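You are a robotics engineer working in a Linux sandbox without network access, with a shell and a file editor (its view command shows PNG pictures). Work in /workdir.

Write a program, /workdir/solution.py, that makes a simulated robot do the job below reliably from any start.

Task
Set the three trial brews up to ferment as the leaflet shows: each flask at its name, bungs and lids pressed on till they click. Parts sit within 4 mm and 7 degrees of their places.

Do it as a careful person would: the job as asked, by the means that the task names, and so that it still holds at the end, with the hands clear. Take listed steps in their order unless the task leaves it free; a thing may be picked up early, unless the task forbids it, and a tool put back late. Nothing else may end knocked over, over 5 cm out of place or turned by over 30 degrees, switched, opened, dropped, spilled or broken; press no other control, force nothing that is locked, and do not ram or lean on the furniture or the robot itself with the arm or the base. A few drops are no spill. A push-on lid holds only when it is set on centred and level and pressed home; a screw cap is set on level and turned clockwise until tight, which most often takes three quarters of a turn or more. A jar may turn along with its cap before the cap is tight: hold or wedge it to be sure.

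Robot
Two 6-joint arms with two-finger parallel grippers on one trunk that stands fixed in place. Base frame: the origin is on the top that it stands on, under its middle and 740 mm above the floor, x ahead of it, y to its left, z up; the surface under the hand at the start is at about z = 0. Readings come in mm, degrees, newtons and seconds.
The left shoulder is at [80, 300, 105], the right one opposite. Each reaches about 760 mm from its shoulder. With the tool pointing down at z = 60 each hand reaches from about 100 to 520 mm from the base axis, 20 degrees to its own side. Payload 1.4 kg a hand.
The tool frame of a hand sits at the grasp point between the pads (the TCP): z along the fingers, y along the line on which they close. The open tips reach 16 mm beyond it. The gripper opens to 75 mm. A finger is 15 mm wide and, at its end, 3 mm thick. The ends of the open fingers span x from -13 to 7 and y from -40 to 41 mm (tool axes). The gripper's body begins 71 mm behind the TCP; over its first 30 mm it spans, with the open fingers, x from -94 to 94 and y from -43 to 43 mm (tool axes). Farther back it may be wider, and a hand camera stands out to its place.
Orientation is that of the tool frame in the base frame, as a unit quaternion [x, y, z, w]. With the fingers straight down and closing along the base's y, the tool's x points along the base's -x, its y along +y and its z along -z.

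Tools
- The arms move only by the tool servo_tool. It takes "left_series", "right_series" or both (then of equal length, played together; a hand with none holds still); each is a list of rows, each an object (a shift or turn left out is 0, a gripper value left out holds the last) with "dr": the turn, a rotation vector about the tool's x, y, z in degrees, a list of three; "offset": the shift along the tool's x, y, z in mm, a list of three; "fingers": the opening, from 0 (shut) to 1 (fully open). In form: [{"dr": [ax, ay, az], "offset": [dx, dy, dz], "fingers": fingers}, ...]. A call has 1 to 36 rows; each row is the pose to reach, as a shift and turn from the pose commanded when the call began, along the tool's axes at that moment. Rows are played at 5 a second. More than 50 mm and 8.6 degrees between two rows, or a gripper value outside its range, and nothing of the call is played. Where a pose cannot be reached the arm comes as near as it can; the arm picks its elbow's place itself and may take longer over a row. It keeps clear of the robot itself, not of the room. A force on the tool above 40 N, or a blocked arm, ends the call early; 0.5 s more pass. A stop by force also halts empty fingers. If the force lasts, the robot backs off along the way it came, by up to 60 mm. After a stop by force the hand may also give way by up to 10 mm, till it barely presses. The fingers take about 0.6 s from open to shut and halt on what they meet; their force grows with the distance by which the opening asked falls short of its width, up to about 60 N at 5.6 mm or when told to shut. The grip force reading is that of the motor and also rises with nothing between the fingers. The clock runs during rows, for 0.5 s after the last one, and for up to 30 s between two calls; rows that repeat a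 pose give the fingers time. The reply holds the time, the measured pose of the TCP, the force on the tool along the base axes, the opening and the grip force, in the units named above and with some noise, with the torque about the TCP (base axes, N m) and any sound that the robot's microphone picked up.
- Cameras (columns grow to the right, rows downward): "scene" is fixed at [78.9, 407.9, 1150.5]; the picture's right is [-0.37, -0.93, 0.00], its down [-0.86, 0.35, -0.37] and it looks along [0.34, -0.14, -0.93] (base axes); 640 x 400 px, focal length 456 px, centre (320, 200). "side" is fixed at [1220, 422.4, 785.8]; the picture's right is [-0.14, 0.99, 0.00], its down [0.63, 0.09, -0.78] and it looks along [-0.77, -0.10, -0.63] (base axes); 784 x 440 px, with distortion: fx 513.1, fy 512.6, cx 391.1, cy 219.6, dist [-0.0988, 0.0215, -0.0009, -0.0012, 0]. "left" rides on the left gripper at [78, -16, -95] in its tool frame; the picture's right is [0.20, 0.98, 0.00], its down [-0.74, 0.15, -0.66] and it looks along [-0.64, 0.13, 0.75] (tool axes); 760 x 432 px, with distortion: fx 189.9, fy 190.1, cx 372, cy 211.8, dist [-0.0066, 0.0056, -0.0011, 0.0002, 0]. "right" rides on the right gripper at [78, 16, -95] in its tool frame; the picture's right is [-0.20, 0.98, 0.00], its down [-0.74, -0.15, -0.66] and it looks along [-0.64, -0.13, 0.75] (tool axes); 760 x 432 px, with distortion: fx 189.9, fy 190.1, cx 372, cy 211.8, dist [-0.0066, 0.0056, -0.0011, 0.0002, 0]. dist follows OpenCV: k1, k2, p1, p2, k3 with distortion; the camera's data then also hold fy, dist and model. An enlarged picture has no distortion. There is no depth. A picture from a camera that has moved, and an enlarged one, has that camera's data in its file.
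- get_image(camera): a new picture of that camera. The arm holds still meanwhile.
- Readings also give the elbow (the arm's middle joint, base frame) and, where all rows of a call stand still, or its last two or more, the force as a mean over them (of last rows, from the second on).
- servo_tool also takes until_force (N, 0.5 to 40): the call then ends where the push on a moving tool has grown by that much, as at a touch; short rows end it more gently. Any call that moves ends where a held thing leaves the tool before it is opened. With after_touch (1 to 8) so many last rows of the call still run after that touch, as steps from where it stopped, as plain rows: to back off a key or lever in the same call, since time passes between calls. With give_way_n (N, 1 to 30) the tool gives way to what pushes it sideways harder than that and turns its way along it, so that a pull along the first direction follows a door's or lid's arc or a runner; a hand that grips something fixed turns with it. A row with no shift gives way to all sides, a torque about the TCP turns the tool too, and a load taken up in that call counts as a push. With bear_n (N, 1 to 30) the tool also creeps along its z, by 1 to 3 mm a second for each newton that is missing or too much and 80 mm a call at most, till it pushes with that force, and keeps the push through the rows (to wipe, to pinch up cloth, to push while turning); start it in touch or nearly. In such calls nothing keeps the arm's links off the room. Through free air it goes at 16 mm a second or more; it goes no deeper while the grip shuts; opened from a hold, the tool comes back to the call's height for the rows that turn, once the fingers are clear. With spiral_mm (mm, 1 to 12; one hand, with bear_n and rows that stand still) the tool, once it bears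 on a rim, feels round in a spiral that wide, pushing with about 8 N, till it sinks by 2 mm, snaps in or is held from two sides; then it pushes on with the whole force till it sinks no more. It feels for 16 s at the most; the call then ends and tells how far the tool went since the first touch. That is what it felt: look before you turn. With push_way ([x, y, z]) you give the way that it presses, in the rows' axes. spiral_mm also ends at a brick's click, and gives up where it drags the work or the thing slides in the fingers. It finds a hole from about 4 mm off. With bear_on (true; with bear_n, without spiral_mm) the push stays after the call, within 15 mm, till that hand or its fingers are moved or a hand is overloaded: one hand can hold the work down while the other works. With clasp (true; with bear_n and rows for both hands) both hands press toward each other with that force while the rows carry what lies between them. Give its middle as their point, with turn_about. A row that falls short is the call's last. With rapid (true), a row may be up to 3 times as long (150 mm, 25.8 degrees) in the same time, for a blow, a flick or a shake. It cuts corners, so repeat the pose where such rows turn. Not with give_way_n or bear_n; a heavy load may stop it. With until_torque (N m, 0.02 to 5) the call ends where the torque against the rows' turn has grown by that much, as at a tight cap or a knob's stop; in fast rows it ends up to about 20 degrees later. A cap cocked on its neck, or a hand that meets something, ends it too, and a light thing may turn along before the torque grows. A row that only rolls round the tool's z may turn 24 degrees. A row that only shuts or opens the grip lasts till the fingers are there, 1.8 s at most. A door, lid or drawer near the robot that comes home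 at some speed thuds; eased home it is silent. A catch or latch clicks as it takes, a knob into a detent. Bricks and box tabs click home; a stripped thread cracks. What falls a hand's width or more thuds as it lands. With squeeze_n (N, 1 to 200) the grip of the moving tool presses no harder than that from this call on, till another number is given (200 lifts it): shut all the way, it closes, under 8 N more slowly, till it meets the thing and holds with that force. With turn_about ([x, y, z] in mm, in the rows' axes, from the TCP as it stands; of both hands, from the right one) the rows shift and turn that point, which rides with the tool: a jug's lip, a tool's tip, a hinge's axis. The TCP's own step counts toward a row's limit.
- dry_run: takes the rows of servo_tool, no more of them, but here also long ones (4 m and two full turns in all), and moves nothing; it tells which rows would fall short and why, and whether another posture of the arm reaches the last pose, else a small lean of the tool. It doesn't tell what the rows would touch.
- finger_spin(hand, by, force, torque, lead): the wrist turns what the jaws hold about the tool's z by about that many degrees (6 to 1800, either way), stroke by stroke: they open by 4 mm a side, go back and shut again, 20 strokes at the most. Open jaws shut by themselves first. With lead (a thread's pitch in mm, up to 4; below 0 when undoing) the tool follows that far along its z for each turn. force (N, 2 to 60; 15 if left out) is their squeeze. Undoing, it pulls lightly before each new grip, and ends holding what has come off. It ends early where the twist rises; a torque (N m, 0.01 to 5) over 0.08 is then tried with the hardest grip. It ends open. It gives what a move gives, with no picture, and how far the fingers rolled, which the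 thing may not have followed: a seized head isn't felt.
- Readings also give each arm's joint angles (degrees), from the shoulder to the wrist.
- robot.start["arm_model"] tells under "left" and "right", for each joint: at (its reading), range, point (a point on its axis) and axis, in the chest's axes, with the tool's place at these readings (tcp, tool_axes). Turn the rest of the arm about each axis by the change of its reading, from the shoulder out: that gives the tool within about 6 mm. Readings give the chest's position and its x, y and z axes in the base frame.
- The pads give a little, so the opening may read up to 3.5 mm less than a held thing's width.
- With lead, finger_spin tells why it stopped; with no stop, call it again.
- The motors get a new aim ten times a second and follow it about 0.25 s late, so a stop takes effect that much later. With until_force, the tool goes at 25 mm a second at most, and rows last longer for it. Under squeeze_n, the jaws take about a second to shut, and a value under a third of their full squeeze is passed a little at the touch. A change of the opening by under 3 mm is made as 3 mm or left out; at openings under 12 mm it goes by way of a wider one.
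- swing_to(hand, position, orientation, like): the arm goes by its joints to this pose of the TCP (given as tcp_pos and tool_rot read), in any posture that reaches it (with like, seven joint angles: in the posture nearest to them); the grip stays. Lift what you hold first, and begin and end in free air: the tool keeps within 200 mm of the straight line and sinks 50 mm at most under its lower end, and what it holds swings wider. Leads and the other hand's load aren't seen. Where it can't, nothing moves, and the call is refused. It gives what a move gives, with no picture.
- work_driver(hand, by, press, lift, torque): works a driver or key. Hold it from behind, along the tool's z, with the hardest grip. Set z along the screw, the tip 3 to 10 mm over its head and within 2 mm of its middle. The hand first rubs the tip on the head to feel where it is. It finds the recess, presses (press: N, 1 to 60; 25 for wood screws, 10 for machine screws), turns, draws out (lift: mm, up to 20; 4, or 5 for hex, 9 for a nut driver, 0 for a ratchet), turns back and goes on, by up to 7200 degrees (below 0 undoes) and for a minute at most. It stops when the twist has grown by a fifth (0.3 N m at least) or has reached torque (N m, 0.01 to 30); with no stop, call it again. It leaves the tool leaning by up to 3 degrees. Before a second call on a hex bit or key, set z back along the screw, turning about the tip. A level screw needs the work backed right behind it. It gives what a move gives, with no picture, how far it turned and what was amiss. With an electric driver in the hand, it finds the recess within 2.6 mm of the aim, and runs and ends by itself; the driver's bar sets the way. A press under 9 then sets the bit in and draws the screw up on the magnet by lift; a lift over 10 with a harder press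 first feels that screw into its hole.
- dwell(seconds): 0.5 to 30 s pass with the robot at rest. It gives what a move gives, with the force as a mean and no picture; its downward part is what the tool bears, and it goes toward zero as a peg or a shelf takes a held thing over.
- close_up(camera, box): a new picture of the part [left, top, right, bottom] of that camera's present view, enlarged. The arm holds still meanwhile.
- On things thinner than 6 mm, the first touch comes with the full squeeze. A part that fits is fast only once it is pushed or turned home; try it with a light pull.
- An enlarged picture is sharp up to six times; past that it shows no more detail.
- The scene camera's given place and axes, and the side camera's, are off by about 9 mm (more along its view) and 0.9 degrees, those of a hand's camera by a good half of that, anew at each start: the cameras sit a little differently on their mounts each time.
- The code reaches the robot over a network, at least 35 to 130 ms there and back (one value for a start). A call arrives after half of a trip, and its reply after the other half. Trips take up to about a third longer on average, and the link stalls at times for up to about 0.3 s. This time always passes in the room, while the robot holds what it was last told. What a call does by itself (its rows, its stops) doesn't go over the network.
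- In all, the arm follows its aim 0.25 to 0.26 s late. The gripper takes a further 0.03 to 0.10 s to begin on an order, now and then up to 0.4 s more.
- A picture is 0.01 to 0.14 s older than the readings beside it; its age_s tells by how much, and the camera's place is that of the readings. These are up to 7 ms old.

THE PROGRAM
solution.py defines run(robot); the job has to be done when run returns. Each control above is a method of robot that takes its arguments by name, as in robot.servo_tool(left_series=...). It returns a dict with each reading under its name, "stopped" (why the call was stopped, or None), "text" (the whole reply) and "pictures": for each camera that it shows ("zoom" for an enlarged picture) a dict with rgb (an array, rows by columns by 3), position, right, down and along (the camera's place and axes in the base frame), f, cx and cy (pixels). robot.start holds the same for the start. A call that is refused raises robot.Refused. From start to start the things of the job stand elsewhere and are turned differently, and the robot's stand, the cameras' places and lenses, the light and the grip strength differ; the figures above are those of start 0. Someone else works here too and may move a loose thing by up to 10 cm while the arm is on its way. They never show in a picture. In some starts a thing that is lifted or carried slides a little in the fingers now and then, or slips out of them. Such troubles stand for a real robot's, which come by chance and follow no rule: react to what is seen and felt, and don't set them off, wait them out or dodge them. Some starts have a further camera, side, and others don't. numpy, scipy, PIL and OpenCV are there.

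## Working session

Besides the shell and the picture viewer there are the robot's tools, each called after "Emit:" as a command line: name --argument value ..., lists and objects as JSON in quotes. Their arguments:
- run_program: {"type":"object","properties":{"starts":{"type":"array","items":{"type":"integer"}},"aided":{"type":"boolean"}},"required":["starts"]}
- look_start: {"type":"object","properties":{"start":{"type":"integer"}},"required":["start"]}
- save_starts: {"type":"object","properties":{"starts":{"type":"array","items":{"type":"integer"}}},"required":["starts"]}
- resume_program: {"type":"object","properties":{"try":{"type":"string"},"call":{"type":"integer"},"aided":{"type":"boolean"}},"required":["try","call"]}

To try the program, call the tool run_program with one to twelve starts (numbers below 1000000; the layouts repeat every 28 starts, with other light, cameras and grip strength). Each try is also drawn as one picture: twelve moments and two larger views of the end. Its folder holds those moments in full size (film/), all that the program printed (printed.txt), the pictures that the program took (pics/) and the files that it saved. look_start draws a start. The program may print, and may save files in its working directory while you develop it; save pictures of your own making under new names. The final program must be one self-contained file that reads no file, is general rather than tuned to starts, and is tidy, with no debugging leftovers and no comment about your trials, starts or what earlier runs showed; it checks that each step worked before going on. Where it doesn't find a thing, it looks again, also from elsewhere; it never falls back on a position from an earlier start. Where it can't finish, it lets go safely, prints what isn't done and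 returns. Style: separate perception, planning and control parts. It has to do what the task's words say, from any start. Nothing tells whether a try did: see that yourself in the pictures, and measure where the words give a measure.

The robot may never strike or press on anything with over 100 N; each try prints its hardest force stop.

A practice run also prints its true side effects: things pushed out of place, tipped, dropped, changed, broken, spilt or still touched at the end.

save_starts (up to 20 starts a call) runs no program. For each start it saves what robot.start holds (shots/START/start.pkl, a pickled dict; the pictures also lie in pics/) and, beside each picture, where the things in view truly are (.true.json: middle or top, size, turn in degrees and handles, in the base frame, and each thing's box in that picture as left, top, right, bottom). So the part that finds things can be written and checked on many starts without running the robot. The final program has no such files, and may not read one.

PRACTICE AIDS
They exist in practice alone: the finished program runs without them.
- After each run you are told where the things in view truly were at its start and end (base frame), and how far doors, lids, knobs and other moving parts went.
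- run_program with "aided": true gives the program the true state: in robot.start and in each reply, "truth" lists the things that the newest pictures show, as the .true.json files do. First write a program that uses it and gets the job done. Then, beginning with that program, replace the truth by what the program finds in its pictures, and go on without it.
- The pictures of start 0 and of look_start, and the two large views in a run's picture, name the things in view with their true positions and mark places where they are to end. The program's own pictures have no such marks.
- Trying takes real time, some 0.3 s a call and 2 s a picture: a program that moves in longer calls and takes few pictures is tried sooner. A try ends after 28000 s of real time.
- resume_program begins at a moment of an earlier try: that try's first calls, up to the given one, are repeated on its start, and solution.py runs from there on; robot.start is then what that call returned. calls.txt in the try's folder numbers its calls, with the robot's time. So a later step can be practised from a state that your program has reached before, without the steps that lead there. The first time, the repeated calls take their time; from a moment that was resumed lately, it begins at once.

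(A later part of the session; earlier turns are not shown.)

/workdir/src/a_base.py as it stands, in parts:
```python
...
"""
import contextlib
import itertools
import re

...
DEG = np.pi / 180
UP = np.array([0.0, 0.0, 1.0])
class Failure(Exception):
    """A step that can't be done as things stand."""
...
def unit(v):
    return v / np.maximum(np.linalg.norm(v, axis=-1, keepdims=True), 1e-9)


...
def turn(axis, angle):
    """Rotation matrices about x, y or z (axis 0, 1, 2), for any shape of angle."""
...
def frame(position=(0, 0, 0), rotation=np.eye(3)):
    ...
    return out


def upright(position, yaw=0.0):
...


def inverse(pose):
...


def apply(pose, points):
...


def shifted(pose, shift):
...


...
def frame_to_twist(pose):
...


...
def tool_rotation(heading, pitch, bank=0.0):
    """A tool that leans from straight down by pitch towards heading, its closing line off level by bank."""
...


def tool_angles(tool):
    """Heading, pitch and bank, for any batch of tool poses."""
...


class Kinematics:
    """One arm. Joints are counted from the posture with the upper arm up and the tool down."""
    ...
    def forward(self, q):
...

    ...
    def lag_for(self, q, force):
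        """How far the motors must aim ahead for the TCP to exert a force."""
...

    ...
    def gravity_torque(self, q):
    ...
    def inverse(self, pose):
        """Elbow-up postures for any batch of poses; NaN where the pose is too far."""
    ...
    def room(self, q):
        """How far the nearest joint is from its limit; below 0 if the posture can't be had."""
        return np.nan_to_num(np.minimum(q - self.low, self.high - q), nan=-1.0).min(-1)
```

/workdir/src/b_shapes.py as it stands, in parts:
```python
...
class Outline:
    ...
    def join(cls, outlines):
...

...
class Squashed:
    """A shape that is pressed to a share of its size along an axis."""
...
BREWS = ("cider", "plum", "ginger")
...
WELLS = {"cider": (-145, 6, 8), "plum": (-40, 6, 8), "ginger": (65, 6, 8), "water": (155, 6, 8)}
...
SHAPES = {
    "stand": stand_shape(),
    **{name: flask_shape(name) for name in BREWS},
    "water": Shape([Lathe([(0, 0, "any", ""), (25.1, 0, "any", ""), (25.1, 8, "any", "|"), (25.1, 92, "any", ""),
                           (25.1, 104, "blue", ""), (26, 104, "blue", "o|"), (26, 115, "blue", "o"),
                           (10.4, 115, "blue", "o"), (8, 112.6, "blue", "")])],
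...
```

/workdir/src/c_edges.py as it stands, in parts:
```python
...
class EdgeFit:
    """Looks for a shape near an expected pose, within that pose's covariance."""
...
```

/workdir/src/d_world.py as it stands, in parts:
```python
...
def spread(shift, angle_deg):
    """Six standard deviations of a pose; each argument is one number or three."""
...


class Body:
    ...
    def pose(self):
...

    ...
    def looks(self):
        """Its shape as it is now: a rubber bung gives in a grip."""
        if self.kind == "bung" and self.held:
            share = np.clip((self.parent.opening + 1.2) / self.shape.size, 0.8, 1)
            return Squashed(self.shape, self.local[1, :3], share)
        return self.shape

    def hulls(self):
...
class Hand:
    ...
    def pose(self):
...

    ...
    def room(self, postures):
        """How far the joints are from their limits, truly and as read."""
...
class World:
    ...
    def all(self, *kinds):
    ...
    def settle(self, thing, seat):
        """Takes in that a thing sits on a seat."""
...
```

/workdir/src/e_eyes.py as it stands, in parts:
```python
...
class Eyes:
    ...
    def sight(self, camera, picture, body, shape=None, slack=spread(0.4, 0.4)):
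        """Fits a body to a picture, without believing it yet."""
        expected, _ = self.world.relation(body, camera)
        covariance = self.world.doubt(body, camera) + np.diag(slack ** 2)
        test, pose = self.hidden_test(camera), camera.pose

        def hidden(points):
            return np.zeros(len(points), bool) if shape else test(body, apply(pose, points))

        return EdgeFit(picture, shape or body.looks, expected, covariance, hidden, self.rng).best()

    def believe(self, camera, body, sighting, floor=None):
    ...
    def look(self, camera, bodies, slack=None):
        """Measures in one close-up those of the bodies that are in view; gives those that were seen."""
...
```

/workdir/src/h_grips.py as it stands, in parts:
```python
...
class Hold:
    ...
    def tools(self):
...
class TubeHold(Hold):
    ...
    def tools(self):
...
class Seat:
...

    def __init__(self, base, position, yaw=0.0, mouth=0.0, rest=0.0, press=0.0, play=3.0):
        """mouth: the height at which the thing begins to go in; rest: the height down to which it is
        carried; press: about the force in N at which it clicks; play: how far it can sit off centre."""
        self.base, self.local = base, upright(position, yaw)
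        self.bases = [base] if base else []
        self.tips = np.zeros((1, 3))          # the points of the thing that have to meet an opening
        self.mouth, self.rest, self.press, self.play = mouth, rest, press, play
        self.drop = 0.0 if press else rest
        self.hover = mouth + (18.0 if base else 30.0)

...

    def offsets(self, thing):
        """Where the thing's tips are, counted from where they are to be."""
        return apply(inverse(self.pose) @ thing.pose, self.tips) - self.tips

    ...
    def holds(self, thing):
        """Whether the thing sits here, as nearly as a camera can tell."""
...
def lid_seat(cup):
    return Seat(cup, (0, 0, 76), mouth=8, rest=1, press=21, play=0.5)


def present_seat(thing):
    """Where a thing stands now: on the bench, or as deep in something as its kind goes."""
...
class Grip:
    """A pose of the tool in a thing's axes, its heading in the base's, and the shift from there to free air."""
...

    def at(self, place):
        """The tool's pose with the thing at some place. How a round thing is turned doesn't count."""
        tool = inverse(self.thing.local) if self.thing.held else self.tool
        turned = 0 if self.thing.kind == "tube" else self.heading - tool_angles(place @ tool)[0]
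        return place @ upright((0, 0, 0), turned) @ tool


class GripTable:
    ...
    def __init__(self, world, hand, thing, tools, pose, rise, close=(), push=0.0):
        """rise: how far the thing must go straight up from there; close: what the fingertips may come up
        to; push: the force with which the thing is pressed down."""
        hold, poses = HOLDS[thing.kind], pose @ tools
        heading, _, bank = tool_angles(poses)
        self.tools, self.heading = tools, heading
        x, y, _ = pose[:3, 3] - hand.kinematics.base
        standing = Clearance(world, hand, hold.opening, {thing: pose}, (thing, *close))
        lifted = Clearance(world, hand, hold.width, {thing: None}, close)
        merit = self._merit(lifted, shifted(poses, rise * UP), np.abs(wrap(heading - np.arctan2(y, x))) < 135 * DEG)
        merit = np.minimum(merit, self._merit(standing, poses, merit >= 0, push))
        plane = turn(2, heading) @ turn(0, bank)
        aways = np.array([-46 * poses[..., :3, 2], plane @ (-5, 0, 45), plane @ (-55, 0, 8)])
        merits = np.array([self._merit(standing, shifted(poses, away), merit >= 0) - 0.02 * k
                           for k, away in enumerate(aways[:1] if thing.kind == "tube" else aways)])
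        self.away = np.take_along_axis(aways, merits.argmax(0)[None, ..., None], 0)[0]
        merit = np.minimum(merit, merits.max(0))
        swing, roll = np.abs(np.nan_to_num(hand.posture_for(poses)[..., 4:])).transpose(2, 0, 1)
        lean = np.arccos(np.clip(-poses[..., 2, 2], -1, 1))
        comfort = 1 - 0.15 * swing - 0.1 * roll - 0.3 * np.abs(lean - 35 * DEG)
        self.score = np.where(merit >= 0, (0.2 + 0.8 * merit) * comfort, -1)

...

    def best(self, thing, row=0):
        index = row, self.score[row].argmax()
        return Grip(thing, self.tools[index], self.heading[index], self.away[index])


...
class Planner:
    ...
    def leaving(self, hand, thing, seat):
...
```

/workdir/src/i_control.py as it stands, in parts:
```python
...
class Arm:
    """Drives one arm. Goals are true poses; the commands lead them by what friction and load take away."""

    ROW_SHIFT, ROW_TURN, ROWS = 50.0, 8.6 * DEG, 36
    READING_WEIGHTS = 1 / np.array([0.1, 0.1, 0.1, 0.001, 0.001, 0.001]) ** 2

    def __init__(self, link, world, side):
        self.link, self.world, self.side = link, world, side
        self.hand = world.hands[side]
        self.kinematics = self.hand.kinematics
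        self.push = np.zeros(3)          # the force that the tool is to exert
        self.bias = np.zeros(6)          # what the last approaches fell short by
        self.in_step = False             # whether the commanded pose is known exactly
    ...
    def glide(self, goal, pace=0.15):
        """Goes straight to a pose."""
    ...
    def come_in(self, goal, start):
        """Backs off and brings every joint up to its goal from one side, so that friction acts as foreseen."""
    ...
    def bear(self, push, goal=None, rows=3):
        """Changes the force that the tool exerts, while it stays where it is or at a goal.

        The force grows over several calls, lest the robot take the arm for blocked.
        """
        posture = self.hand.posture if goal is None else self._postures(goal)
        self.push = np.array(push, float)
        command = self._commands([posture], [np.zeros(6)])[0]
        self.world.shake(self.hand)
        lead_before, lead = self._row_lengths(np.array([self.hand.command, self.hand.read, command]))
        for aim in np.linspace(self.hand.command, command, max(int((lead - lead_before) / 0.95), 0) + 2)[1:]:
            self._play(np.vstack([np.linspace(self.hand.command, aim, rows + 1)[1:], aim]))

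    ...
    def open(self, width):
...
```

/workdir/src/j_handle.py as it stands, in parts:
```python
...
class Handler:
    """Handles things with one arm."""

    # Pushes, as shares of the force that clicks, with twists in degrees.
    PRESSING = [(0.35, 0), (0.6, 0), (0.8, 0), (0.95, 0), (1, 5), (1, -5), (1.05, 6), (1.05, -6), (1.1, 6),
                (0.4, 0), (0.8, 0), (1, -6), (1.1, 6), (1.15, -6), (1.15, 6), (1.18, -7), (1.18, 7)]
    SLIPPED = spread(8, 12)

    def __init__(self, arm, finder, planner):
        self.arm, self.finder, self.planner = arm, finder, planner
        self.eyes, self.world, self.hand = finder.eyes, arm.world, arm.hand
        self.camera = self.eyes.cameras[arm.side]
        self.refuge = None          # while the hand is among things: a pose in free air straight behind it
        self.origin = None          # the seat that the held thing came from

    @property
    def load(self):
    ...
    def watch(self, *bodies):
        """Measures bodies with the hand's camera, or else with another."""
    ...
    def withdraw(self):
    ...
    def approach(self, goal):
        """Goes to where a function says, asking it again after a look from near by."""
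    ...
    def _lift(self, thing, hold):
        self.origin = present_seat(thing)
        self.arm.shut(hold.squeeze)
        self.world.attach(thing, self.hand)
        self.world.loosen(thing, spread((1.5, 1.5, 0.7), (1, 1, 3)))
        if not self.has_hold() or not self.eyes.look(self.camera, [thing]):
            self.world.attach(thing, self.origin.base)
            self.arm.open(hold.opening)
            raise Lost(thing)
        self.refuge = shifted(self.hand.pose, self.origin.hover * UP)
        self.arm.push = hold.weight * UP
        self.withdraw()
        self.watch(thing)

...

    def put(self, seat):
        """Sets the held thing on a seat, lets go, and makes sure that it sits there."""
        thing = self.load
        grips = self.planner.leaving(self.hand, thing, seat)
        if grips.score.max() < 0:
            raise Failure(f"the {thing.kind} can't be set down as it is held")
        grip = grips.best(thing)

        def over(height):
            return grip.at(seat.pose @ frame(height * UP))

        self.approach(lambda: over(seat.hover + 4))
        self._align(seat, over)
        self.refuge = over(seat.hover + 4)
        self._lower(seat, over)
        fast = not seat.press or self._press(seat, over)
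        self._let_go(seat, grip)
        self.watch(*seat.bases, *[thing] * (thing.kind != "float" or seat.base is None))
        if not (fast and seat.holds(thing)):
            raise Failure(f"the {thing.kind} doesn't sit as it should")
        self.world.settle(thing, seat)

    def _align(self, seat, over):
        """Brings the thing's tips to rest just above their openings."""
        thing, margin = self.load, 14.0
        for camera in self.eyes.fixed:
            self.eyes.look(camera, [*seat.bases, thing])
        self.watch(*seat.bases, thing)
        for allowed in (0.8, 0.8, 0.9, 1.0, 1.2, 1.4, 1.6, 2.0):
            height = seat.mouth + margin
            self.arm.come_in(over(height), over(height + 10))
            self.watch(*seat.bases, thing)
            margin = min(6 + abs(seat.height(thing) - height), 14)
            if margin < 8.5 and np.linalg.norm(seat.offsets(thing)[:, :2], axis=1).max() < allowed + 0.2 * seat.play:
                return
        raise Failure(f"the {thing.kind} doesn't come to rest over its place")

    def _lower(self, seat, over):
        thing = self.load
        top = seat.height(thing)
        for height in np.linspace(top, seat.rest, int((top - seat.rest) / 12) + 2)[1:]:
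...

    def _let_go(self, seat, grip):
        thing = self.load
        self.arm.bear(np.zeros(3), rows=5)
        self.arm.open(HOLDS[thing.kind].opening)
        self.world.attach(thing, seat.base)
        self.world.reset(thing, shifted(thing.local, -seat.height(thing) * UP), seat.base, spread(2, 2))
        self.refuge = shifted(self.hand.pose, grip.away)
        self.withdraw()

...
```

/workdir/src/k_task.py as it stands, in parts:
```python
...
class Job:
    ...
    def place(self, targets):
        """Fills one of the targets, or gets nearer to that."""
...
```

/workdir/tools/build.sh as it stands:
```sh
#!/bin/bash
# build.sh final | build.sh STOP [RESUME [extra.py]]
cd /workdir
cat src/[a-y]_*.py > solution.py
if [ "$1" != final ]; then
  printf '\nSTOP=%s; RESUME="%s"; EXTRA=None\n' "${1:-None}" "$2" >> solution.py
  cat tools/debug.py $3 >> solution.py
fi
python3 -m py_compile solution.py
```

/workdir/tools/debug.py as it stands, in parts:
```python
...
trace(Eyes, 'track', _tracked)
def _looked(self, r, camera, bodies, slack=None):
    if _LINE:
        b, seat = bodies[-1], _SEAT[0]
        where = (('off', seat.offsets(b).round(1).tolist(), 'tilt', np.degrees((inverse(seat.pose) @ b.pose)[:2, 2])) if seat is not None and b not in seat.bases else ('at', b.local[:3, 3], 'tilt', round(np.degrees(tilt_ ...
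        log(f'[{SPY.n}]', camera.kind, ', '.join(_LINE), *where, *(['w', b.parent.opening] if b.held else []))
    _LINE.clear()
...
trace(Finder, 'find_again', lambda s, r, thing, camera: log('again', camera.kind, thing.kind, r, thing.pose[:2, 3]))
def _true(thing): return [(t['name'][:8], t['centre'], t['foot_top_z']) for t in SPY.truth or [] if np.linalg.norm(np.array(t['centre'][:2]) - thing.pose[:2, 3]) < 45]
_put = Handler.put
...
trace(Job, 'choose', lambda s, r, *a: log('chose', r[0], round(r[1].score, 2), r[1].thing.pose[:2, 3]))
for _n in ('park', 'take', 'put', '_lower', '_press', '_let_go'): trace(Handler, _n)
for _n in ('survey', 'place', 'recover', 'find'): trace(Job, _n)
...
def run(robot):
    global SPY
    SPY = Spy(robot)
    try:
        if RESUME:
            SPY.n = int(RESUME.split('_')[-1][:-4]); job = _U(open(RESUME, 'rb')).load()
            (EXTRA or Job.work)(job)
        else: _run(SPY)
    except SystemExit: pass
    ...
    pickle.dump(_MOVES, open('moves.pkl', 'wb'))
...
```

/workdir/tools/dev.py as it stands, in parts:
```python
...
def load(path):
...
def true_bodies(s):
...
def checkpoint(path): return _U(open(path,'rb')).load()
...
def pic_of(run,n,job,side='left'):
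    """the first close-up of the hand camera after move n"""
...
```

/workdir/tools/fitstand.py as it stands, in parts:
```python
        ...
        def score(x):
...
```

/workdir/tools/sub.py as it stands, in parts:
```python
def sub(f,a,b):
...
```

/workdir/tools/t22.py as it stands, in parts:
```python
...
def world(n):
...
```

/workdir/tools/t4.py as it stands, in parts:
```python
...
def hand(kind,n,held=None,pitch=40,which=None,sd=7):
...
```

```bash
cd /workdir; python3 - <<'EOF'
exec(open('tools/dev.py').read())
np.set_printoptions(precision=1)
k=Kinematics('left')
for run in ('028','029','030','031','032','033'):
    M=[m for m in pickle.load(open(f'runs/{run}_start0/moves.pkl','rb')) if m['side']=='left']
    R=[]
    for m in M:
        a,b=k.forward(m['read']),k.forward(m['cmds'][-1]); t=frame_to_twist(inverse(a)@b)
        R.append((np.linalg.norm(t[:3]),np.degrees(np.linalg.norm(t[3:])),m))
    for d,a,m in sorted(R,key=lambda r:-r[0])[:2]: print(run,m['n'],round(d),round(a,1),np.degrees(m['cmds'][-1]-m['read']),m['push'], 'tq',k.STIFFNESS*(m['cmds'][-1]-m['read'])-k.gravity_torque(m['read']))
EOF
```

```text
028 258 147 36.6 [ 0.   8.4  8.2 20.   0.1  0. ] [ -0.  -0. -35.] tq [0.  6.3 5.4 2.6 0.  0. ]
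028 256 137 33.8 [ 0.2  7.8  7.5 18.5  0.  -0. ] [ -0.   -0.  -32.2] tq [ 0.3  5.6  4.5  2.3  0.  -0. ]
029 274 111 26.5 [-0.1  5.3  6.  15.1 -0.3 -1.1] [ -0.  -0. -26.] tq [-0.1  1.9  2.4  1.7 -0.  -0.2]
029 272 100 23.6 [ 0.1  4.8  5.5 13.2 -0.2 -1.2] [ -0.  -0. -23.] tq [ 0.1  1.3  1.7  1.4 -0.  -0.2]
030 260 113 27.4 [ 0.7  5.6  5.9 15.5  3.8 -1. ] [  1.4   3.8 -26. ] tq [ 1.   2.4  2.3  1.8  0.7 -0.2]
030 258 101 24.0 [ 0.8  4.8  5.5 13.2  3.8 -1. ] [  1.4   3.8 -23. ] tq [ 1.1  1.3  1.7  1.4  0.7 -0.2]
031 336 182 45.9 [-0.9  9.7  9.6 26.2 -3.2  3.5] [ -5.   -3.4 -36. ] tq [-1.3  6.3  7.4  3.7 -0.6  0.6]
031 338 182 45.9 [-0.9  9.7  9.6 26.1 -3.3  3.5] [ -5.   -3.5 -36. ] tq [-1.3  6.2  7.5  3.6 -0.6  0.6]
032 322 130 30.3 [-0.1  7.4  6.7 15.8  1.7  4.5] [ -0.  -0. -27.] tq [-0.1  3.1  3.3  1.8  0.3  0.8]
032 320 130 29.9 [ 0.6  7.4  6.7 15.6  0.1  1.4] [ -0.  -0. -27.] tq [ 0.8  3.2  3.4  1.8 -0.   0.2]
033 546 156 34.4 [-0.3 10.   7.5 16.8  1.3  2.1] [ -0.   -0.  -30.8] tq [-0.4  4.3  4.6  2.   0.2  0.4]
033 448 152 33.2 [ 0.1  9.7  7.3 16.2 -1.3 -2.4] [ -0.   -0.  -29.4] tq [ 0.1  3.8  4.2  1.9 -0.2 -0.4]
```

```bash
cd /workdir; cat > tools/t30.py <<'EOF'
exec(open('tools/dev.py').read())
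job=checkpoint('runs/031_start0/ck_352.pkl'); cam=job.eyes.cameras['left']; hand=cam.parent
rng=np.random.default_rng(0)
for n,pitch in ((366,30),(371,30),(383,30),(389,30),(412,35),(417,35),(422,35)):
    pic,m,f=pic_of('runs/033_start0',n,job)
    tool=frame(30.5*UP-6*tool_rotation(0,pitch*DEG)[:,2],tool_rotation(0,pitch*DEG)); local=inverse(tool)
    out=[]
    for share in (.72,.76,.8,.85,.9,.95,1):
        s=EdgeFit(pic,Squashed(SHAPES['bung'],local[1,:3],share),inverse(cam.local)@local,np.diag(spread(3,2)**2),lambda p:np.zeros(len(p),bool),rng).best()
        out.append(f"{s.quality:.2f}" if s else '-')
    print(n,f[-12:],out)
EOF
python3 tools/t30.py; python3 - <<'EOF'
exec(open('/workdir/tools/dev.py').read())
R=[]
for s in range(28):
    st=dict(true_bodies(s)).get('stand')
    if st is None: continue
    R.append((s,[[int(np.linalg.norm(apply(st,WELLS[n])[:2]-(60,y))-20) for n in BREWS] for y in (300,-300)]))
print(' '.join(f"{s}:{a}/{min(b)}" for s,(a,b) in R))
EOF
```

```text
366 10_zoom.json ['0.33', '0.49', '0.66', '0.43', '0.31', '0.27', '0.24']
371 18_zoom.json ['0.24', '0.24', '0.24', '0.31', '0.39', '0.45', '0.63']
383 01_zoom.json ['0.03', '0.03', '0.02', '0.03', '0.05', '0.04', '0.03']
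389 33_zoom.json ['0.20', '0.22', '0.21', '0.24', '0.35', '0.44', '0.65']
412 56_zoom.json ['0.49', '0.60', '0.69', '0.46', '0.36', '0.31', '0.29']
417 64_zoom.json ['0.51', '0.61', '0.67', '0.49', '0.39', '0.34', '0.35']
422 66_zoom.json ['0.31', '0.33', '0.33', '0.36', '0.45', '0.55', '0.68']
0:[474, 400, 343]/551 1:[225, 171, 167]/570 2:[418, 351, 305]/517 3:[437, 355, 287]/609 4:[460, 376, 304]/599 5:[414, 352, 313]/522 6:[405, 341, 299]/532 7:[460, 377, 307]/591 8:[465, 381, 309]/574 9:[495, 408, 332]/592 10:[486, 402, 329]/602 11:[233, 201, 216]/544 12:[457, 382, 324]/565 13:[447, 381, 334]/565 14:[462, 383, 319]/591 15:[441, 371, 319]/554 16:[464, 387, 326]/596 17:[482, 398, 326]/594 18:[447, 374, 319]/613 19:[441, 363, 302]/627 20:[439, 378, 337]/612 21:[431, 364, 316]/538 22:[460, 385, 327]/572 23:[396, 336, 301]/528 24:[436, 348, 271]/572 25:[453, 379, 322]/554 26:[474, 398, 336]/606 27:[539, 447, 363]/469
```

```bash
cd /workdir; cat > /tmp/e.py <<'EOF'
exec(open('tools/sub.py').read())
# stretch margin
sub('src/a_base.py','''        """How far the nearest joint is from its limit; below 0 if the posture can't be had."""
        return np.nan_to_num(np.minimum(q - self.low, self.high - q), nan=-1.0).min(-1)
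''','''        """How far the nearest joint is from its limit, or the arm from full stretch; below 0 if beyond."""
        slack = (q[..., 2] + np.arctan2(self.LINKS[2, 0], self.LINKS[2, 2]) - 10 * DEG) / 2.5
        return np.nan_to_num(np.minimum(np.minimum(q - self.low, self.high - q).min(-1), slack), nan=-1.0)
''')
sub('src/a_base.py','import contextlib\n','import contextlib\nimport copy\n')
# looks
sub('src/d_world.py','''        """Its shape as it is now: a rubber bung gives in a grip."""
        if self.kind == "bung" and self.held:
            share = np.clip((self.parent.opening + 1.2) / self.shape.size, 0.8, 1)
            return Squashed(self.shape, self.local[1, :3], share)
        return self.shape
''','''        """The shapes that it may have now: a rubber bung gives in a grip."""
        share = (self.parent.opening + 1.2) / self.shape.size if self.kind == "bung" and self.held else 1
        return [self.shape] + [Squashed(self.shape, self.local[1, :3], max(share, 0.8))] * bool(share < 0.97)
''')
sub('src/e_eyes.py','''        return EdgeFit(picture, shape or body.looks, expected, covariance, hidden, self.rng).best()
''','''        fits = [EdgeFit(picture, looks, expected, covariance, hidden, self.rng).best()
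                for looks in ([shape] if shape else body.looks)]
        return max(filter(None, fits), key=lambda fit: fit.quality, default=None)
''')
# force cap
sub('src/i_control.py','''    READING_WEIGHTS''','''    MOST_LEAD = 9.5 * DEG          # a large joint that trails its command by more counts as blocked
    READING_WEIGHTS''')
sub('src/i_control.py','''        self.push = np.array(push, float)
''','''        self.push = push / max(np.abs(self.kinematics.lag_for(posture, push)[:3]).max() / self.MOST_LEAD, 1)
''')
# seats and grips
sub('src/h_grips.py','''    def offsets(self, thing):''','''    def aimed(self, shift):
        """The same seat, moved by a shift in the base's axes."""
        seat = copy.copy(self)
        seat.local = shifted(self.local, shift if self.base is None else shift @ self.base.pose[:3, :3])
        return seat

    def offsets(self, thing):''')
sub('src/h_grips.py','''    def at(self, place):
        """The tool's pose with the thing at some place. How a round thing is turned doesn't count."""
        tool = inverse(self.thing.local) if self.thing.held else self.tool
        turned = 0 if self.thing.kind == "tube" else self.heading - tool_angles(place @ tool)[0]
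        return place @ upright((0, 0, 0), turned) @ tool
''','''    def at(self, place, twist=0.0):
        """The tool's pose with the thing at some place. How a round thing is turned doesn't count."""
        tool = inverse(self.thing.local) if self.thing.held else self.tool
        turned = 0 if self.thing.kind == "tube" else self.heading + twist - tool_angles(place @ tool)[0]
        return place @ upright((0, 0, 0), turned) @ tool

    def over(self, seat, height, twist=0.0):
        return self.at(seat.pose @ frame(height * UP), twist)
''')
sub('src/h_grips.py','''    def best(self, thing, row=0):
        index = row, self.score[row].argmax()
        return Grip(thing, self.tools[index], self.heading[index], self.away[index])
''','''    def best(self, thing, row=0, steps=0):
        """The best grip of a row, or the one that is so many steps round from it."""
        index = row, (self.score[row].argmax() + steps) % self.score.shape[1]
        return Grip(thing, self.tools[index], self.heading[index], self.away[index])

    def sweep(self, thing):
        """Grips that turn a held thing from the best one through a quarter turn, as far as there is room."""
        free = np.roll(self.score[0], -self.score[0].argmax()) >= 0
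        left, right = (np.argmin(np.r_[side[:9], False]) // 3 for side in (free[1:], free[:0:-1]))
        left = min(left, max(1, 3 - right))
        steps = [*range(left + 1), *range(left - 1, -min(right, 3 - left) - 1, -1)]
        return [self.best(thing, steps=3 * step) for step in steps]
''')
sub('src/h_grips.py','''shifted(poses, rise * UP), np.abs''','''shifted(poses, (rise + 6) * UP), np.abs''')
s=open('src/j_handle.py').read()
a=s.index('    def put(self'); b=s.index('    def _let_go')
s=s[:a]+'''    def put(self, seat):
        """Sets the held thing on a seat, lets go, and makes sure that it sits there."""
        thing = self.load
        grips = self.planner.leaving(self.hand, thing, seat)
        if grips.score.max() < 0:
            raise Failure(f"the {thing.kind} can't be set down as it is held")
        grip, fast = grips.best(thing), not seat.press
        self.approach(lambda: grip.over(seat, seat.hover + 4))
        aimed = self._enter(seat, grip)
        if seat.press:
            grip, fast = self._fasten(aimed, grips.sweep(thing))
        self._let_go(seat, grip)
        self.watch(*seat.bases, *[thing] * (thing.kind != "float" or seat.base is None))
        if not (fast and seat.holds(thing)):
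            raise Failure(f"the {thing.kind} doesn't sit as it should")
        self.world.settle(thing, seat)

    def _enter(self, seat, grip):
        """Gets the thing into its opening, trying nearer and farther, which a camera tells worst. Gives the aim."""
        thing, ahead = self.load, turn(2, grip.heading)[:, 0]
        for camera in self.eyes.fixed:
            self.eyes.look(camera, [*seat.bases, thing])
        for shift in self.AIMS:
            aimed = seat.aimed((shift - self.SEEN_NEARER.get(thing.kind, 0)) * ahead)
            self.watch(*seat.bases, thing)
            self._align(aimed, grip)
            self.refuge = grip.over(seat, seat.hover + 4)
            if self._lower(aimed, grip):
                return aimed
            self._relieve()
            self.withdraw()
        raise Failure(f"the {thing.kind} catches on the way in")

    def _align(self, seat, grip):
        """Brings the thing's tips to rest just above their openings."""
        thing, margin = self.load, 14.0
        for allowed in (0.7, 0.7, 0.8, 0.9, 1.1, 1.3, 1.6, 2.0):
            height = seat.mouth + margin
            self.arm.come_in(grip.over(seat, height), grip.over(seat, height + 10))
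            self.watch(*seat.bases, thing)
            margin = min(6 + abs(seat.height(thing) - height), 14)
            if margin < 8.5 and np.linalg.norm(seat.offsets(thing)[:, :2], axis=1).max() < allowed + 0.2 * seat.play:
                return
        raise Failure(f"the {thing.kind} doesn't come to rest over its place")

    def _lower(self, seat, grip):
        """Tells whether the thing went in."""
        thing = self.load
        top = seat.height(thing)
        for height in np.linspace(top, seat.rest, int((top - seat.rest) / 12) + 2)[1:]:
            self.arm.glide(grip.over(seat, height), 0.08)
            self.eyes.look(self.camera, [*seat.bases, thing])
            if seat.height(thing) > height + 5:
                return False
        if not seat.rest:
            self.arm.bear(-2 * UP, rows=4)
        return not seat.press or any(self._push(seat, grip, share, twist) or seat.height(thing) < 0.6 * seat.mouth
                                     for share, twist in self.EASING)

    def _push(self, seat, grip, share, twist):
        """Presses on the thing, keeping it centred and level. Tells whether it has clicked."""
        thing, self.arm.bias = self.load, np.zeros(6)
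        if self.arm.link.clicks == self.clicks:
            with contextlib.suppress(Stopped):
                self.arm.bear(-share * seat.press * UP, grip.over(seat, max(seat.height(thing), 0), twist * DEG))
            self.eyes.look(self.camera, [*seat.bases, thing])
        return self.arm.link.clicks > self.clicks

    def _fasten(self, seat, grips):
        """Presses till it clicks. A thing may not take hold as it is turned, so each of the grips is tried.

        Gives the last grip, and whether it clicked.
        """
        thing, tried = self.load, []
        for grip in grips:
            if tried:
                self._relieve()
                self.arm.glide(grip.over(seat, seat.height(thing) + 2.5), 0.25)
                self.refuge = grip.over(seat, seat.hover + 4)
                self.eyes.look(self.camera, [*seat.bases, thing])
            for share, twist in self.PRESSING * (grip.heading not in tried):
                if self._push(seat, grip, share, twist):
                    return grip, True
                if seat.height(thing) < 1.5 and share >= seat.sure:
                    break
            tried.append(grip.heading)
        return grip, False

    def _relieve(self):
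        if self.arm.push[2] < 0:
            self.arm.bear(0 * UP, rows=4)

'''+s[b:]
a=s.index('    # Pushes, as'); b=s.index('    SLIPPED')
s=s[:a]+'''    # Pushes, as shares of the force that clicks, with twists in degrees: to get a thing in, and home.
    EASING = [(0.3, 0), (0.4, 4), (0.45, -4)]
    PRESSING = [(0.4, 0), (0.7, 0), (0.95, 0), (1, 5), (1.05, -5), (1.1, 6), (1.1, -6),
                (0.4, 0), (0.9, 0), (1.1, 6), (1.15, -6), (1.18, 7)]
    AIMS = (0, 1.5, -1.5, 0, 3, -3)
    SEEN_NEARER = {"bung": 1.0}          # how much nearer than its opening the hand's camera sees a centred thing
'''+s[b:]
s=s.replace('''        self.origin = None          # the seat that the held thing came from
''','''        self.origin = None          # the seat that the held thing came from
        self.clicks = 0             # how many had been heard when it was taken
''')
s=s.replace('''        self.origin = present_seat(thing)
        self.arm.shut''','''        self.origin, self.clicks = present_seat(thing), self.arm.link.clicks
        self.arm.shut''')
s=s.replace('self.arm.bear(np.zeros(3), rows=5)','self.arm.bear(0 * UP, rows=5)')
open('src/j_handle.py','w').write(s)
sub('src/h_grips.py','''press=0.0, play=3.0):
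        """mouth: the height at which the thing begins to go in; rest: the height down to which it is
        carried; press: about the force in N at which it clicks; play: how far it can sit off centre."""''','''press=0.0, sure=0.0, play=3.0):
        """mouth: the height at which the thing begins to go in; rest: the height down to which it is carried;
        press: about the force in N at which it clicks; sure: the share of that from which a thing that looks
        to be down truly is; play: how far it can sit off centre."""''')
sub('src/h_grips.py','''self.mouth, self.rest, self.press, self.play = mouth, rest, press, play''','''self.mouth, self.rest, self.press, self.sure, self.play = mouth, rest, press, sure, play''')
sub('src/h_grips.py','''rest=1, press=21, play=0.5''','''rest=1, press=21, sure=1.1, play=0.5''')
# debug
s=open('tools/debug.py').read()
s=s.replace("""(('off', seat.offsets(b).round(1).tolist(), 'tilt', np.degrees((inverse(seat.pose) @ b.pose)[:2, 2]))""","""(('off', *(seat.offsets(b) @ _hf(seat, b).T), 'tilt', np.degrees(_hf(seat, b) @ (inverse(seat.pose) @ b.pose)[:3, 2])[:2])""")
s=s.replace("def _looked(","_HEAD = [0]\ndef _hf(seat, b):\n    if b.held: _HEAD[0] = tool_angles(b.parent.pose)[0]\n    return turn(2, -_HEAD[0]) @ seat.pose[:3, :3]\ndef _looked(")
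s=s.replace("'_lower', '_press', '_let_go'","'_lower', '_fasten', '_let_go'")
s=s.replace("(t['name'][:8], t['centre'], t['foot_top_z'])","(t['name'][-5:], [int(v) for v in t['centre']], int(t['yaw']))")
open('tools/debug.py','w').write(s)
EOF
python3 /tmp/e.py; tools/build.sh 13 /workdir/runs/031_start0/ck_352.pkl; sed -i 's/^            (EXTRA or Job.work)(job)/            for H in job.handlers.values(): H.clicks = job.link.clicks\n            (EXTRA or Job.work)(job)/' tools/debug.py;  tools/build.sh 13 /workdir/runs/031_start0/ck_352.pkl
```

```text
(no output)
```

Emit:
resume_program --try "runs/031_start0" --call 352 --aided true

```text
start 0: the program ran to its end; ended at 765 s after 270 calls; force stops 0; side effects: none; picture: runs/038_start0/film.png
truly, at the start (base frame, mm): flask stand middle [441.0, 209.0, 12.0], turned -139.0 degrees; cider flask middle [576.0, 471.0, 78.0], turned -145.0 degrees; plum wine flask middle [725.0, 341.0, 78.0], turned -140.0 degrees; ginger beer flask middle [659.0, 579.0, 78.0], turned -106.0 degrees; catch jar middle [628.0, 212.0, 58.0], turned -134.0 degrees; airlock cup middle [347.0, -98.0, 52.0], turned -99.0 degrees; airlock float middle [253.0, 36.0, 15.0], turned -136.0 degrees; airlock cup middle [335.0, -167.0, 52.0], turned -99.0 degrees; airlock float middle [94.0, 69.0, 15.0], turned -147.0 degrees; blow-off tube middle [370.0, -247.0, 88.0], turned 173.0 degrees; bored bung middle [391.0, -5.0, 14.0], turned -153.0 degrees; bored bung middle [277.0, -21.0, 14.0], turned -101.0 degrees; bored bung middle [168.0, -124.0, 14.0], turned -133.0 degrees; airlock lid middle [141.0, -39.0, 6.0], turned -133.0 degrees; airlock lid middle [128.0, -183.0, 6.0], turned -140.0 degrees; airlock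 holder middle [335.0, -172.0, 35.0], turned -99.0 degrees
truly, at the end (base frame, mm): flask stand middle [441.0, 209.0, 12.0], turned -139.0 degrees; cider flask middle [553.0, 299.0, 86.0], turned -179.0 degrees; plum wine flask middle [473.0, 231.0, 86.0], turned -159.0 degrees; ginger beer flask middle [393.0, 162.0, 86.0], turned -151.0 degrees; catch jar middle [328.0, 103.0, 66.0], turned -170.0 degrees; airlock cup middle [473.0, 230.0, 195.0], turned -44.0 degrees; airlock float middle [253.0, 36.0, 15.0], turned -136.0 degrees; airlock cup middle [553.0, 299.0, 195.0], turned -28.0 degrees; airlock float middle [94.0, 69.0, 15.0], turned -147.0 degrees; blow-off tube middle [370.0, -247.0, 88.0], turned 173.0 degrees; bored bung middle [553.0, 299.0, 161.0], turned -89.0 degrees; bored bung middle [393.0, 162.0, 161.0], turned -61.0 degrees; bored bung middle [473.0, 231.0, 161.0], turned -69.0 degrees; airlock lid middle [141.0, -39.0, 6.0], turned -133.0 degrees; airlock lid middle [128.0, -183.0, 6.0], turned -140.0 degrees; airlock holder middle [334.0, -172.0, 35.0], turned -99.0 degrees
<run_path>.Failure: too many tries
placed 9 calls 622 sim 765 real 357 wait 314 ["501 take: the hand doesn't get to the float", "519 take: the hand doesn't get to the float", "536 take: the hand doesn't get to the float", "553 take: the hand doesn't get to the float", "570 take: the hand doesn't get to the float", "587 take: the hand doesn't get to the float", "604 take: the hand doesn't get to the float", "621 take: the hand doesn't get to the float"]
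```

```bash
cd /workdir; L=runs/038_start0/log.txt; sed -n '/_lower L on cider/,/checkpoint/p' $L | head -48 | grep -v 'glide\|bear' | cut -c1-130; grep -n 'checkpoint' $L;  sed -n '/take L float/,/FAIL/p' $L | head -22 | cut -c1-130
```

```text
  [381 t438] _lower L on cider h5/p35
   [383] left cider 59/59, bung 69/69 off [-1.7  0.7 12.1] tilt [ 0.5 -0.2] w 34.3
   [386] left cider 53/53, bung 75/75 off [-1.3  0.7  0.3] tilt [ 1.5 -0.2] w 34.3
  [386 t443] _fasten L on cider 
   [388] left cider 52/52, bung 74/74 off [-1.   0.5  0. ] tilt [ 0.2 -0. ] w 34.3
   !! 390 ['heard: snap']
   [391] left cider 48/48, bung 70/71 off [-0.4  0.   0.9] tilt [0.4 0.1] w 34.3
  [391 t450] _let_go L on cider h28/p35
  [395] left cider 49/49, bung 86/86 off [ 0.1 -0.   0.6] tilt [0.4 0. ]
  true [('flask', [553, 299, 86], -179), (' bung', [553, 299, 161], -89)]
== checkpoint 395 placed 7 real 74 wait 67
49:== checkpoint 395 placed 7 real 74 wait 67
98:== checkpoint 440 placed 8 real 136 wait 123
146:== checkpoint 483 placed 9 real 196 wait 177
 [483 t572] take L float h-82/p40
  [485] round scene st ho tu gi 
  [487] round left ho tu wa fl fl 
  [489] round left st ho wa fl fl 
  [490] left float 89/90 at [87.3 67.9 -0.4] tilt 0.1
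  [491] glide miss [-1.4  2.2 -1.2] z 46.7
  !! 492 ["left hand out of reach, approached as far as the arm can: row 3 (row 3: the arm would meet the robot's body; short by 4
  [492] come_in miss [-6.7  1.7 12.9] z 45.1
  [493] left float 41/74 at [86.7 68.2 -0.4] tilt 0.3
  !! 494 ["left hand out of reach, approached as far as the arm can: row 6 (row 6: the arm would meet the robot's body; short by 4
  [494] come_in miss [-7.1  5.   8.7] z 40.9
  [495] left float 75/76 at [86.9 68.4 -0.4] tilt 0.4
  !! 496 ["left hand out of reach, approached as far as the arm can: row 5 (row 5: the arm would meet the robot's body; short by 4
  [496] come_in miss [-5.8  8.5  8.4] z 40.6
  [497] left float 74/74 at [87.  68.6 -0.3] tilt 0.5
  !! 498 ["left hand out of reach, approached as far as the arm can: row 6 (row 6: the arm would meet the robot's body; short by 4
  [498] come_in miss [-4.3 13.5  4.7] z 36.9
  [499] left float 70/70 at [86.8 68.7 -0.3] tilt 0.6
  !! 500 ["left hand out of reach, approached as far as the arm can: row 6 (row 6: the arm would meet the robot's body; short by 4
  [500] come_in miss [-4.7 15.7  4.6] z 36.8
  [501] left float 71/71 at [86.8 68.8 -0.3] tilt 0.6
  FAIL take the hand doesn't get to the float
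```

```bash
cd /workdir; grep -m1 'out of reach' runs/038_start0/log.txt; cat > tools/x42.py <<'EOF'
def dry(arm, poses):
    base = inverse(arm.kinematics.forward(arm.hand.command))
    rows = [{"offset": t[:3].tolist(), "dr": np.degrees(t[3:]).tolist()} for t in (frame_to_twist(base @ p) for p in poses)]
    return SPY.dry_run(**{arm.side + '_series': rows})
def EXTRA(job):
    H = job.handlers[job.world.hands['left']]; arm = H.arm
    for h, p, x, y in ((-82, 40, 94, 69), (-82, 20, 94, 69), (-60, 30, 94, 69), (-100, 30, 94, 69)):
        r = dry(arm, [frame((x, y, z), tool_rotation(h * DEG, p * DEG)) for z in (200, 120, 80, 60, 50, 40, 30, 20)])
        print(list(r), r['text'][:700])
EOF
tools/build.sh None /workdir/runs/038_start0/ck_483.pkl "tools/xc.py tools/x42.py"
```

```text
  !! 492 ["left hand out of reach, approached as far as the arm can: row 3 (row 3: the arm would meet the robot's body; short by 4.0 mm and 2.0 degrees)"]
```

Emit:
resume_program --try "runs/038_start0" --call 483

```text
start 0: the program ran to its end; ended at 572 s after 4 calls; force stops 0; side effects: none; picture: runs/039_start0/film.png
truly, at the start (base frame, mm): flask stand middle [441.0, 209.0, 12.0], turned -139.0 degrees; cider flask middle [576.0, 471.0, 78.0], turned -145.0 degrees; plum wine flask middle [725.0, 341.0, 78.0], turned -140.0 degrees; ginger beer flask middle [659.0, 579.0, 78.0], turned -106.0 degrees; catch jar middle [628.0, 212.0, 58.0], turned -134.0 degrees; airlock cup middle [347.0, -98.0, 52.0], turned -99.0 degrees; airlock float middle [253.0, 36.0, 15.0], turned -136.0 degrees; airlock cup middle [335.0, -167.0, 52.0], turned -99.0 degrees; airlock float middle [94.0, 69.0, 15.0], turned -147.0 degrees; blow-off tube middle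 [370.0, -247.0, 88.0], turned 173.0 degrees; bored bung middle [391.0, -5.0, 14.0], turned -153.0 degrees; bored bung middle [277.0, -21.0, 14.0], turned -101.0 degrees; bored bung middle [168.0, -124.0, 14.0], turned -133.0 degrees; airlock lid middle [141.0, -39.0, 6.0], turned -133.0 degrees; airlock lid middle [128.0, -183.0, 6.0], turned -140.0 degrees; airlock holder middle [335.0, -172.0, 35.0], turned -99.0 degrees
truly, at the end (base frame, mm): flask stand middle [441.0, 209.0, 12.0], turned -139.0 degrees; cider flask middle [553.0, 299.0, 86.0], turned -179.0 degrees; plum wine flask middle [473.0, 231.0, 86.0], turned -159.0 degrees; ginger beer flask middle [393.0, 162.0, 86.0], turned -151.0 degrees; catch jar middle [328.0, 103.0, 66.0], turned -170.0 degrees; airlock cup middle [473.0, 230.0, 195.0], turned -44.0 degrees; airlock float middle [253.0, 36.0, 15.0], turned -136.0 degrees; airlock cup middle [553.0, 299.0, 195.0], turned -28.0 degrees; airlock float middle [94.0, 69.0, 15.0], turned -147.0 degrees; blow-off tube middle [370.0, -247.0, 88.0], turned 173.0 degrees; bored bung middle [553.0, 299.0, 161.0], turned -89.0 degrees; bored bung middle [393.0, 162.0, 161.0], turned -61.0 degrees; bored bung middle [473.0, 231.0, 161.0], turned -69.0 degrees; airlock lid middle [141.0, -39.0, 6.0], turned -133.0 degrees; airlock lid middle [128.0, -183.0, 6.0], turned -140.0 degrees; airlock holder middle [334.0, -172.0, 35.0], turned -99.0 degrees
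['stopped', 'text', 'left hand would fall short', 'pictures'] left hand would fall short: row 6, 7, 8 (row 6: the arm would meet the robot's body; short by 5.0 mm and 0.0 degrees; no clear posture reaches the last pose from here; it does with the tool turned by [15.0, 2.0, 0.0] degrees about the base axes)
['stopped', 'text', 'every row is in reach', 'pictures'] every row is in reach
['stopped', 'text', 'every row is in reach', 'pictures'] every row is in reach
['stopped', 'text', 'every row is in reach', 'pictures'] every row is in reach
placed 0 calls 487 sim 0 real 131 wait 1 []
```

```bash
cd /workdir; cat > tools/x43.py <<'EOF'
def dry(arm, poses):
    base = inverse(arm.kinematics.forward(arm.hand.command))
    rows = [{"offset": t[:3].tolist(), "dr": np.degrees(t[3:]).tolist()} for t in (frame_to_twist(base @ p) for p in poses)]
    return SPY.r.dry_run(**{arm.side + '_series': rows})
def EXTRA(job):
    rng = np.random.default_rng(1); out = []
    for side in ('left', 'right'):
      arm = job.handlers[job.world.hands[side]].arm; k = arm.kinematics; n = 0
      while n < (330 if side == 'left' else 90):
        if rng.random() < .5:
            b, r = rng.uniform(-110, 20) * DEG * k.sign, rng.uniform(140, 290); xy = k.base[:2] + r * np.array([np.cos(b), np.sin(b)])
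        else:
            b, r = rng.uniform(-60, 110) * DEG * k.sign, rng.uniform(60, 170); xy = r * np.array([np.cos(b), np.sin(b)])
        h = np.arctan2(*(xy - k.base[:2])[::-1]) + rng.uniform(-50, 50) * DEG; p = rng.uniform(15, 65) * DEG
        Z = np.arange(260, 10, -10.); P = np.array([frame((*xy, z), tool_rotation(h, p)) for z in Z])
        ok = k.room(k.inverse(P)) > 1 * DEG
        if not ok[-1] or ok.sum() < 12: continue
        P = P[np.flatnonzero(~ok).max() + 1:] if not ok.all() else P
        first = frame((*(k.base[:2] + 300 * unit(xy - k.base[:2]) * (1, 1) + (100, 0)), 200), tool_rotation(h, 45 * DEG))
        try: t = dry(arm, [first, *P])['text']
        except SPY.Refused as e: t = 'refused ' + str(e)
        out.append((side, P, t)); n += 1
    pickle.dump(out, open('dry.pkl', 'wb'))
EOF
tools/build.sh None /workdir/runs/038_start0/ck_483.pkl "tools/xc.py tools/x43.py"
```

```text
(no output)
```

Emit:
resume_program --try "runs/038_start0" --call 483

```text
start 0: the program ran to its end; ended at 606 s after 420 calls; force stops 0; side effects: none; picture: runs/040_start0/film.png
truly, at the start (base frame, mm): flask stand middle [441.0, 209.0, 12.0], turned -139.0 degrees; cider flask middle [576.0, 471.0, 78.0], turned -145.0 degrees; plum wine flask middle [725.0, 341.0, 78.0], turned -140.0 degrees; ginger beer flask middle [659.0, 579.0, 78.0], turned -106.0 degrees; catch jar middle [628.0, 212.0, 58.0], turned -134.0 degrees; airlock cup middle [347.0, -98.0, 52.0], turned -99.0 degrees; airlock float middle [253.0, 36.0, 15.0], turned -136.0 degrees; airlock cup middle [335.0, -167.0, 52.0], turned -99.0 degrees; airlock float middle [94.0, 69.0, 15.0], turned -147.0 degrees; blow-off tube middle [370.0, -247.0, 88.0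], turned 173.0 degrees; bored bung middle [391.0, -5.0, 14.0], turned -153.0 degrees; bored bung middle [277.0, -21.0, 14.0], turned -101.0 degrees; bored bung middle [168.0, -124.0, 14.0], turned -133.0 degrees; airlock lid middle [141.0, -39.0, 6.0], turned -133.0 degrees; airlock lid middle [128.0, -183.0, 6.0], turned -140.0 degrees; airlock holder middle [335.0, -172.0, 35.0], turned -99.0 degrees
truly, at the end (base frame, mm): flask stand middle [441.0, 209.0, 12.0], turned -139.0 degrees; cider flask middle [553.0, 299.0, 86.0], turned -179.0 degrees; plum wine flask middle [473.0, 231.0, 86.0], turned -159.0 degrees; ginger beer flask middle [393.0, 162.0, 86.0], turned -151.0 degrees; catch jar middle [328.0, 103.0, 66.0], turned -170.0 degrees; airlock cup middle [473.0, 230.0, 195.0], turned -44.0 degrees; airlock float middle [253.0, 36.0, 15.0], turned -136.0 degrees; airlock cup middle [553.0, 299.0, 195.0], turned -28.0 degrees; airlock float middle [94.0, 69.0, 15.0], turned -147.0 degrees; blow-off tube middle [370.0, -247.0, 88.0], turned 173.0 degrees; bored bung middle [553.0, 299.0, 161.0], turned -89.0 degrees; bored bung middle [393.0, 162.0, 161.0], turned -61.0 degrees; bored bung middle [473.0, 231.0, 161.0], turned -69.0 degrees; airlock lid middle [141.0, -39.0, 6.0], turned -133.0 degrees; airlock lid middle [128.0, -183.0, 6.0], turned -140.0 degrees; airlock holder middle [334.0, -172.0, 35.0], turned -99.0 degrees
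placed 0 calls 483 sim 0 real 71 wait 0 []
```

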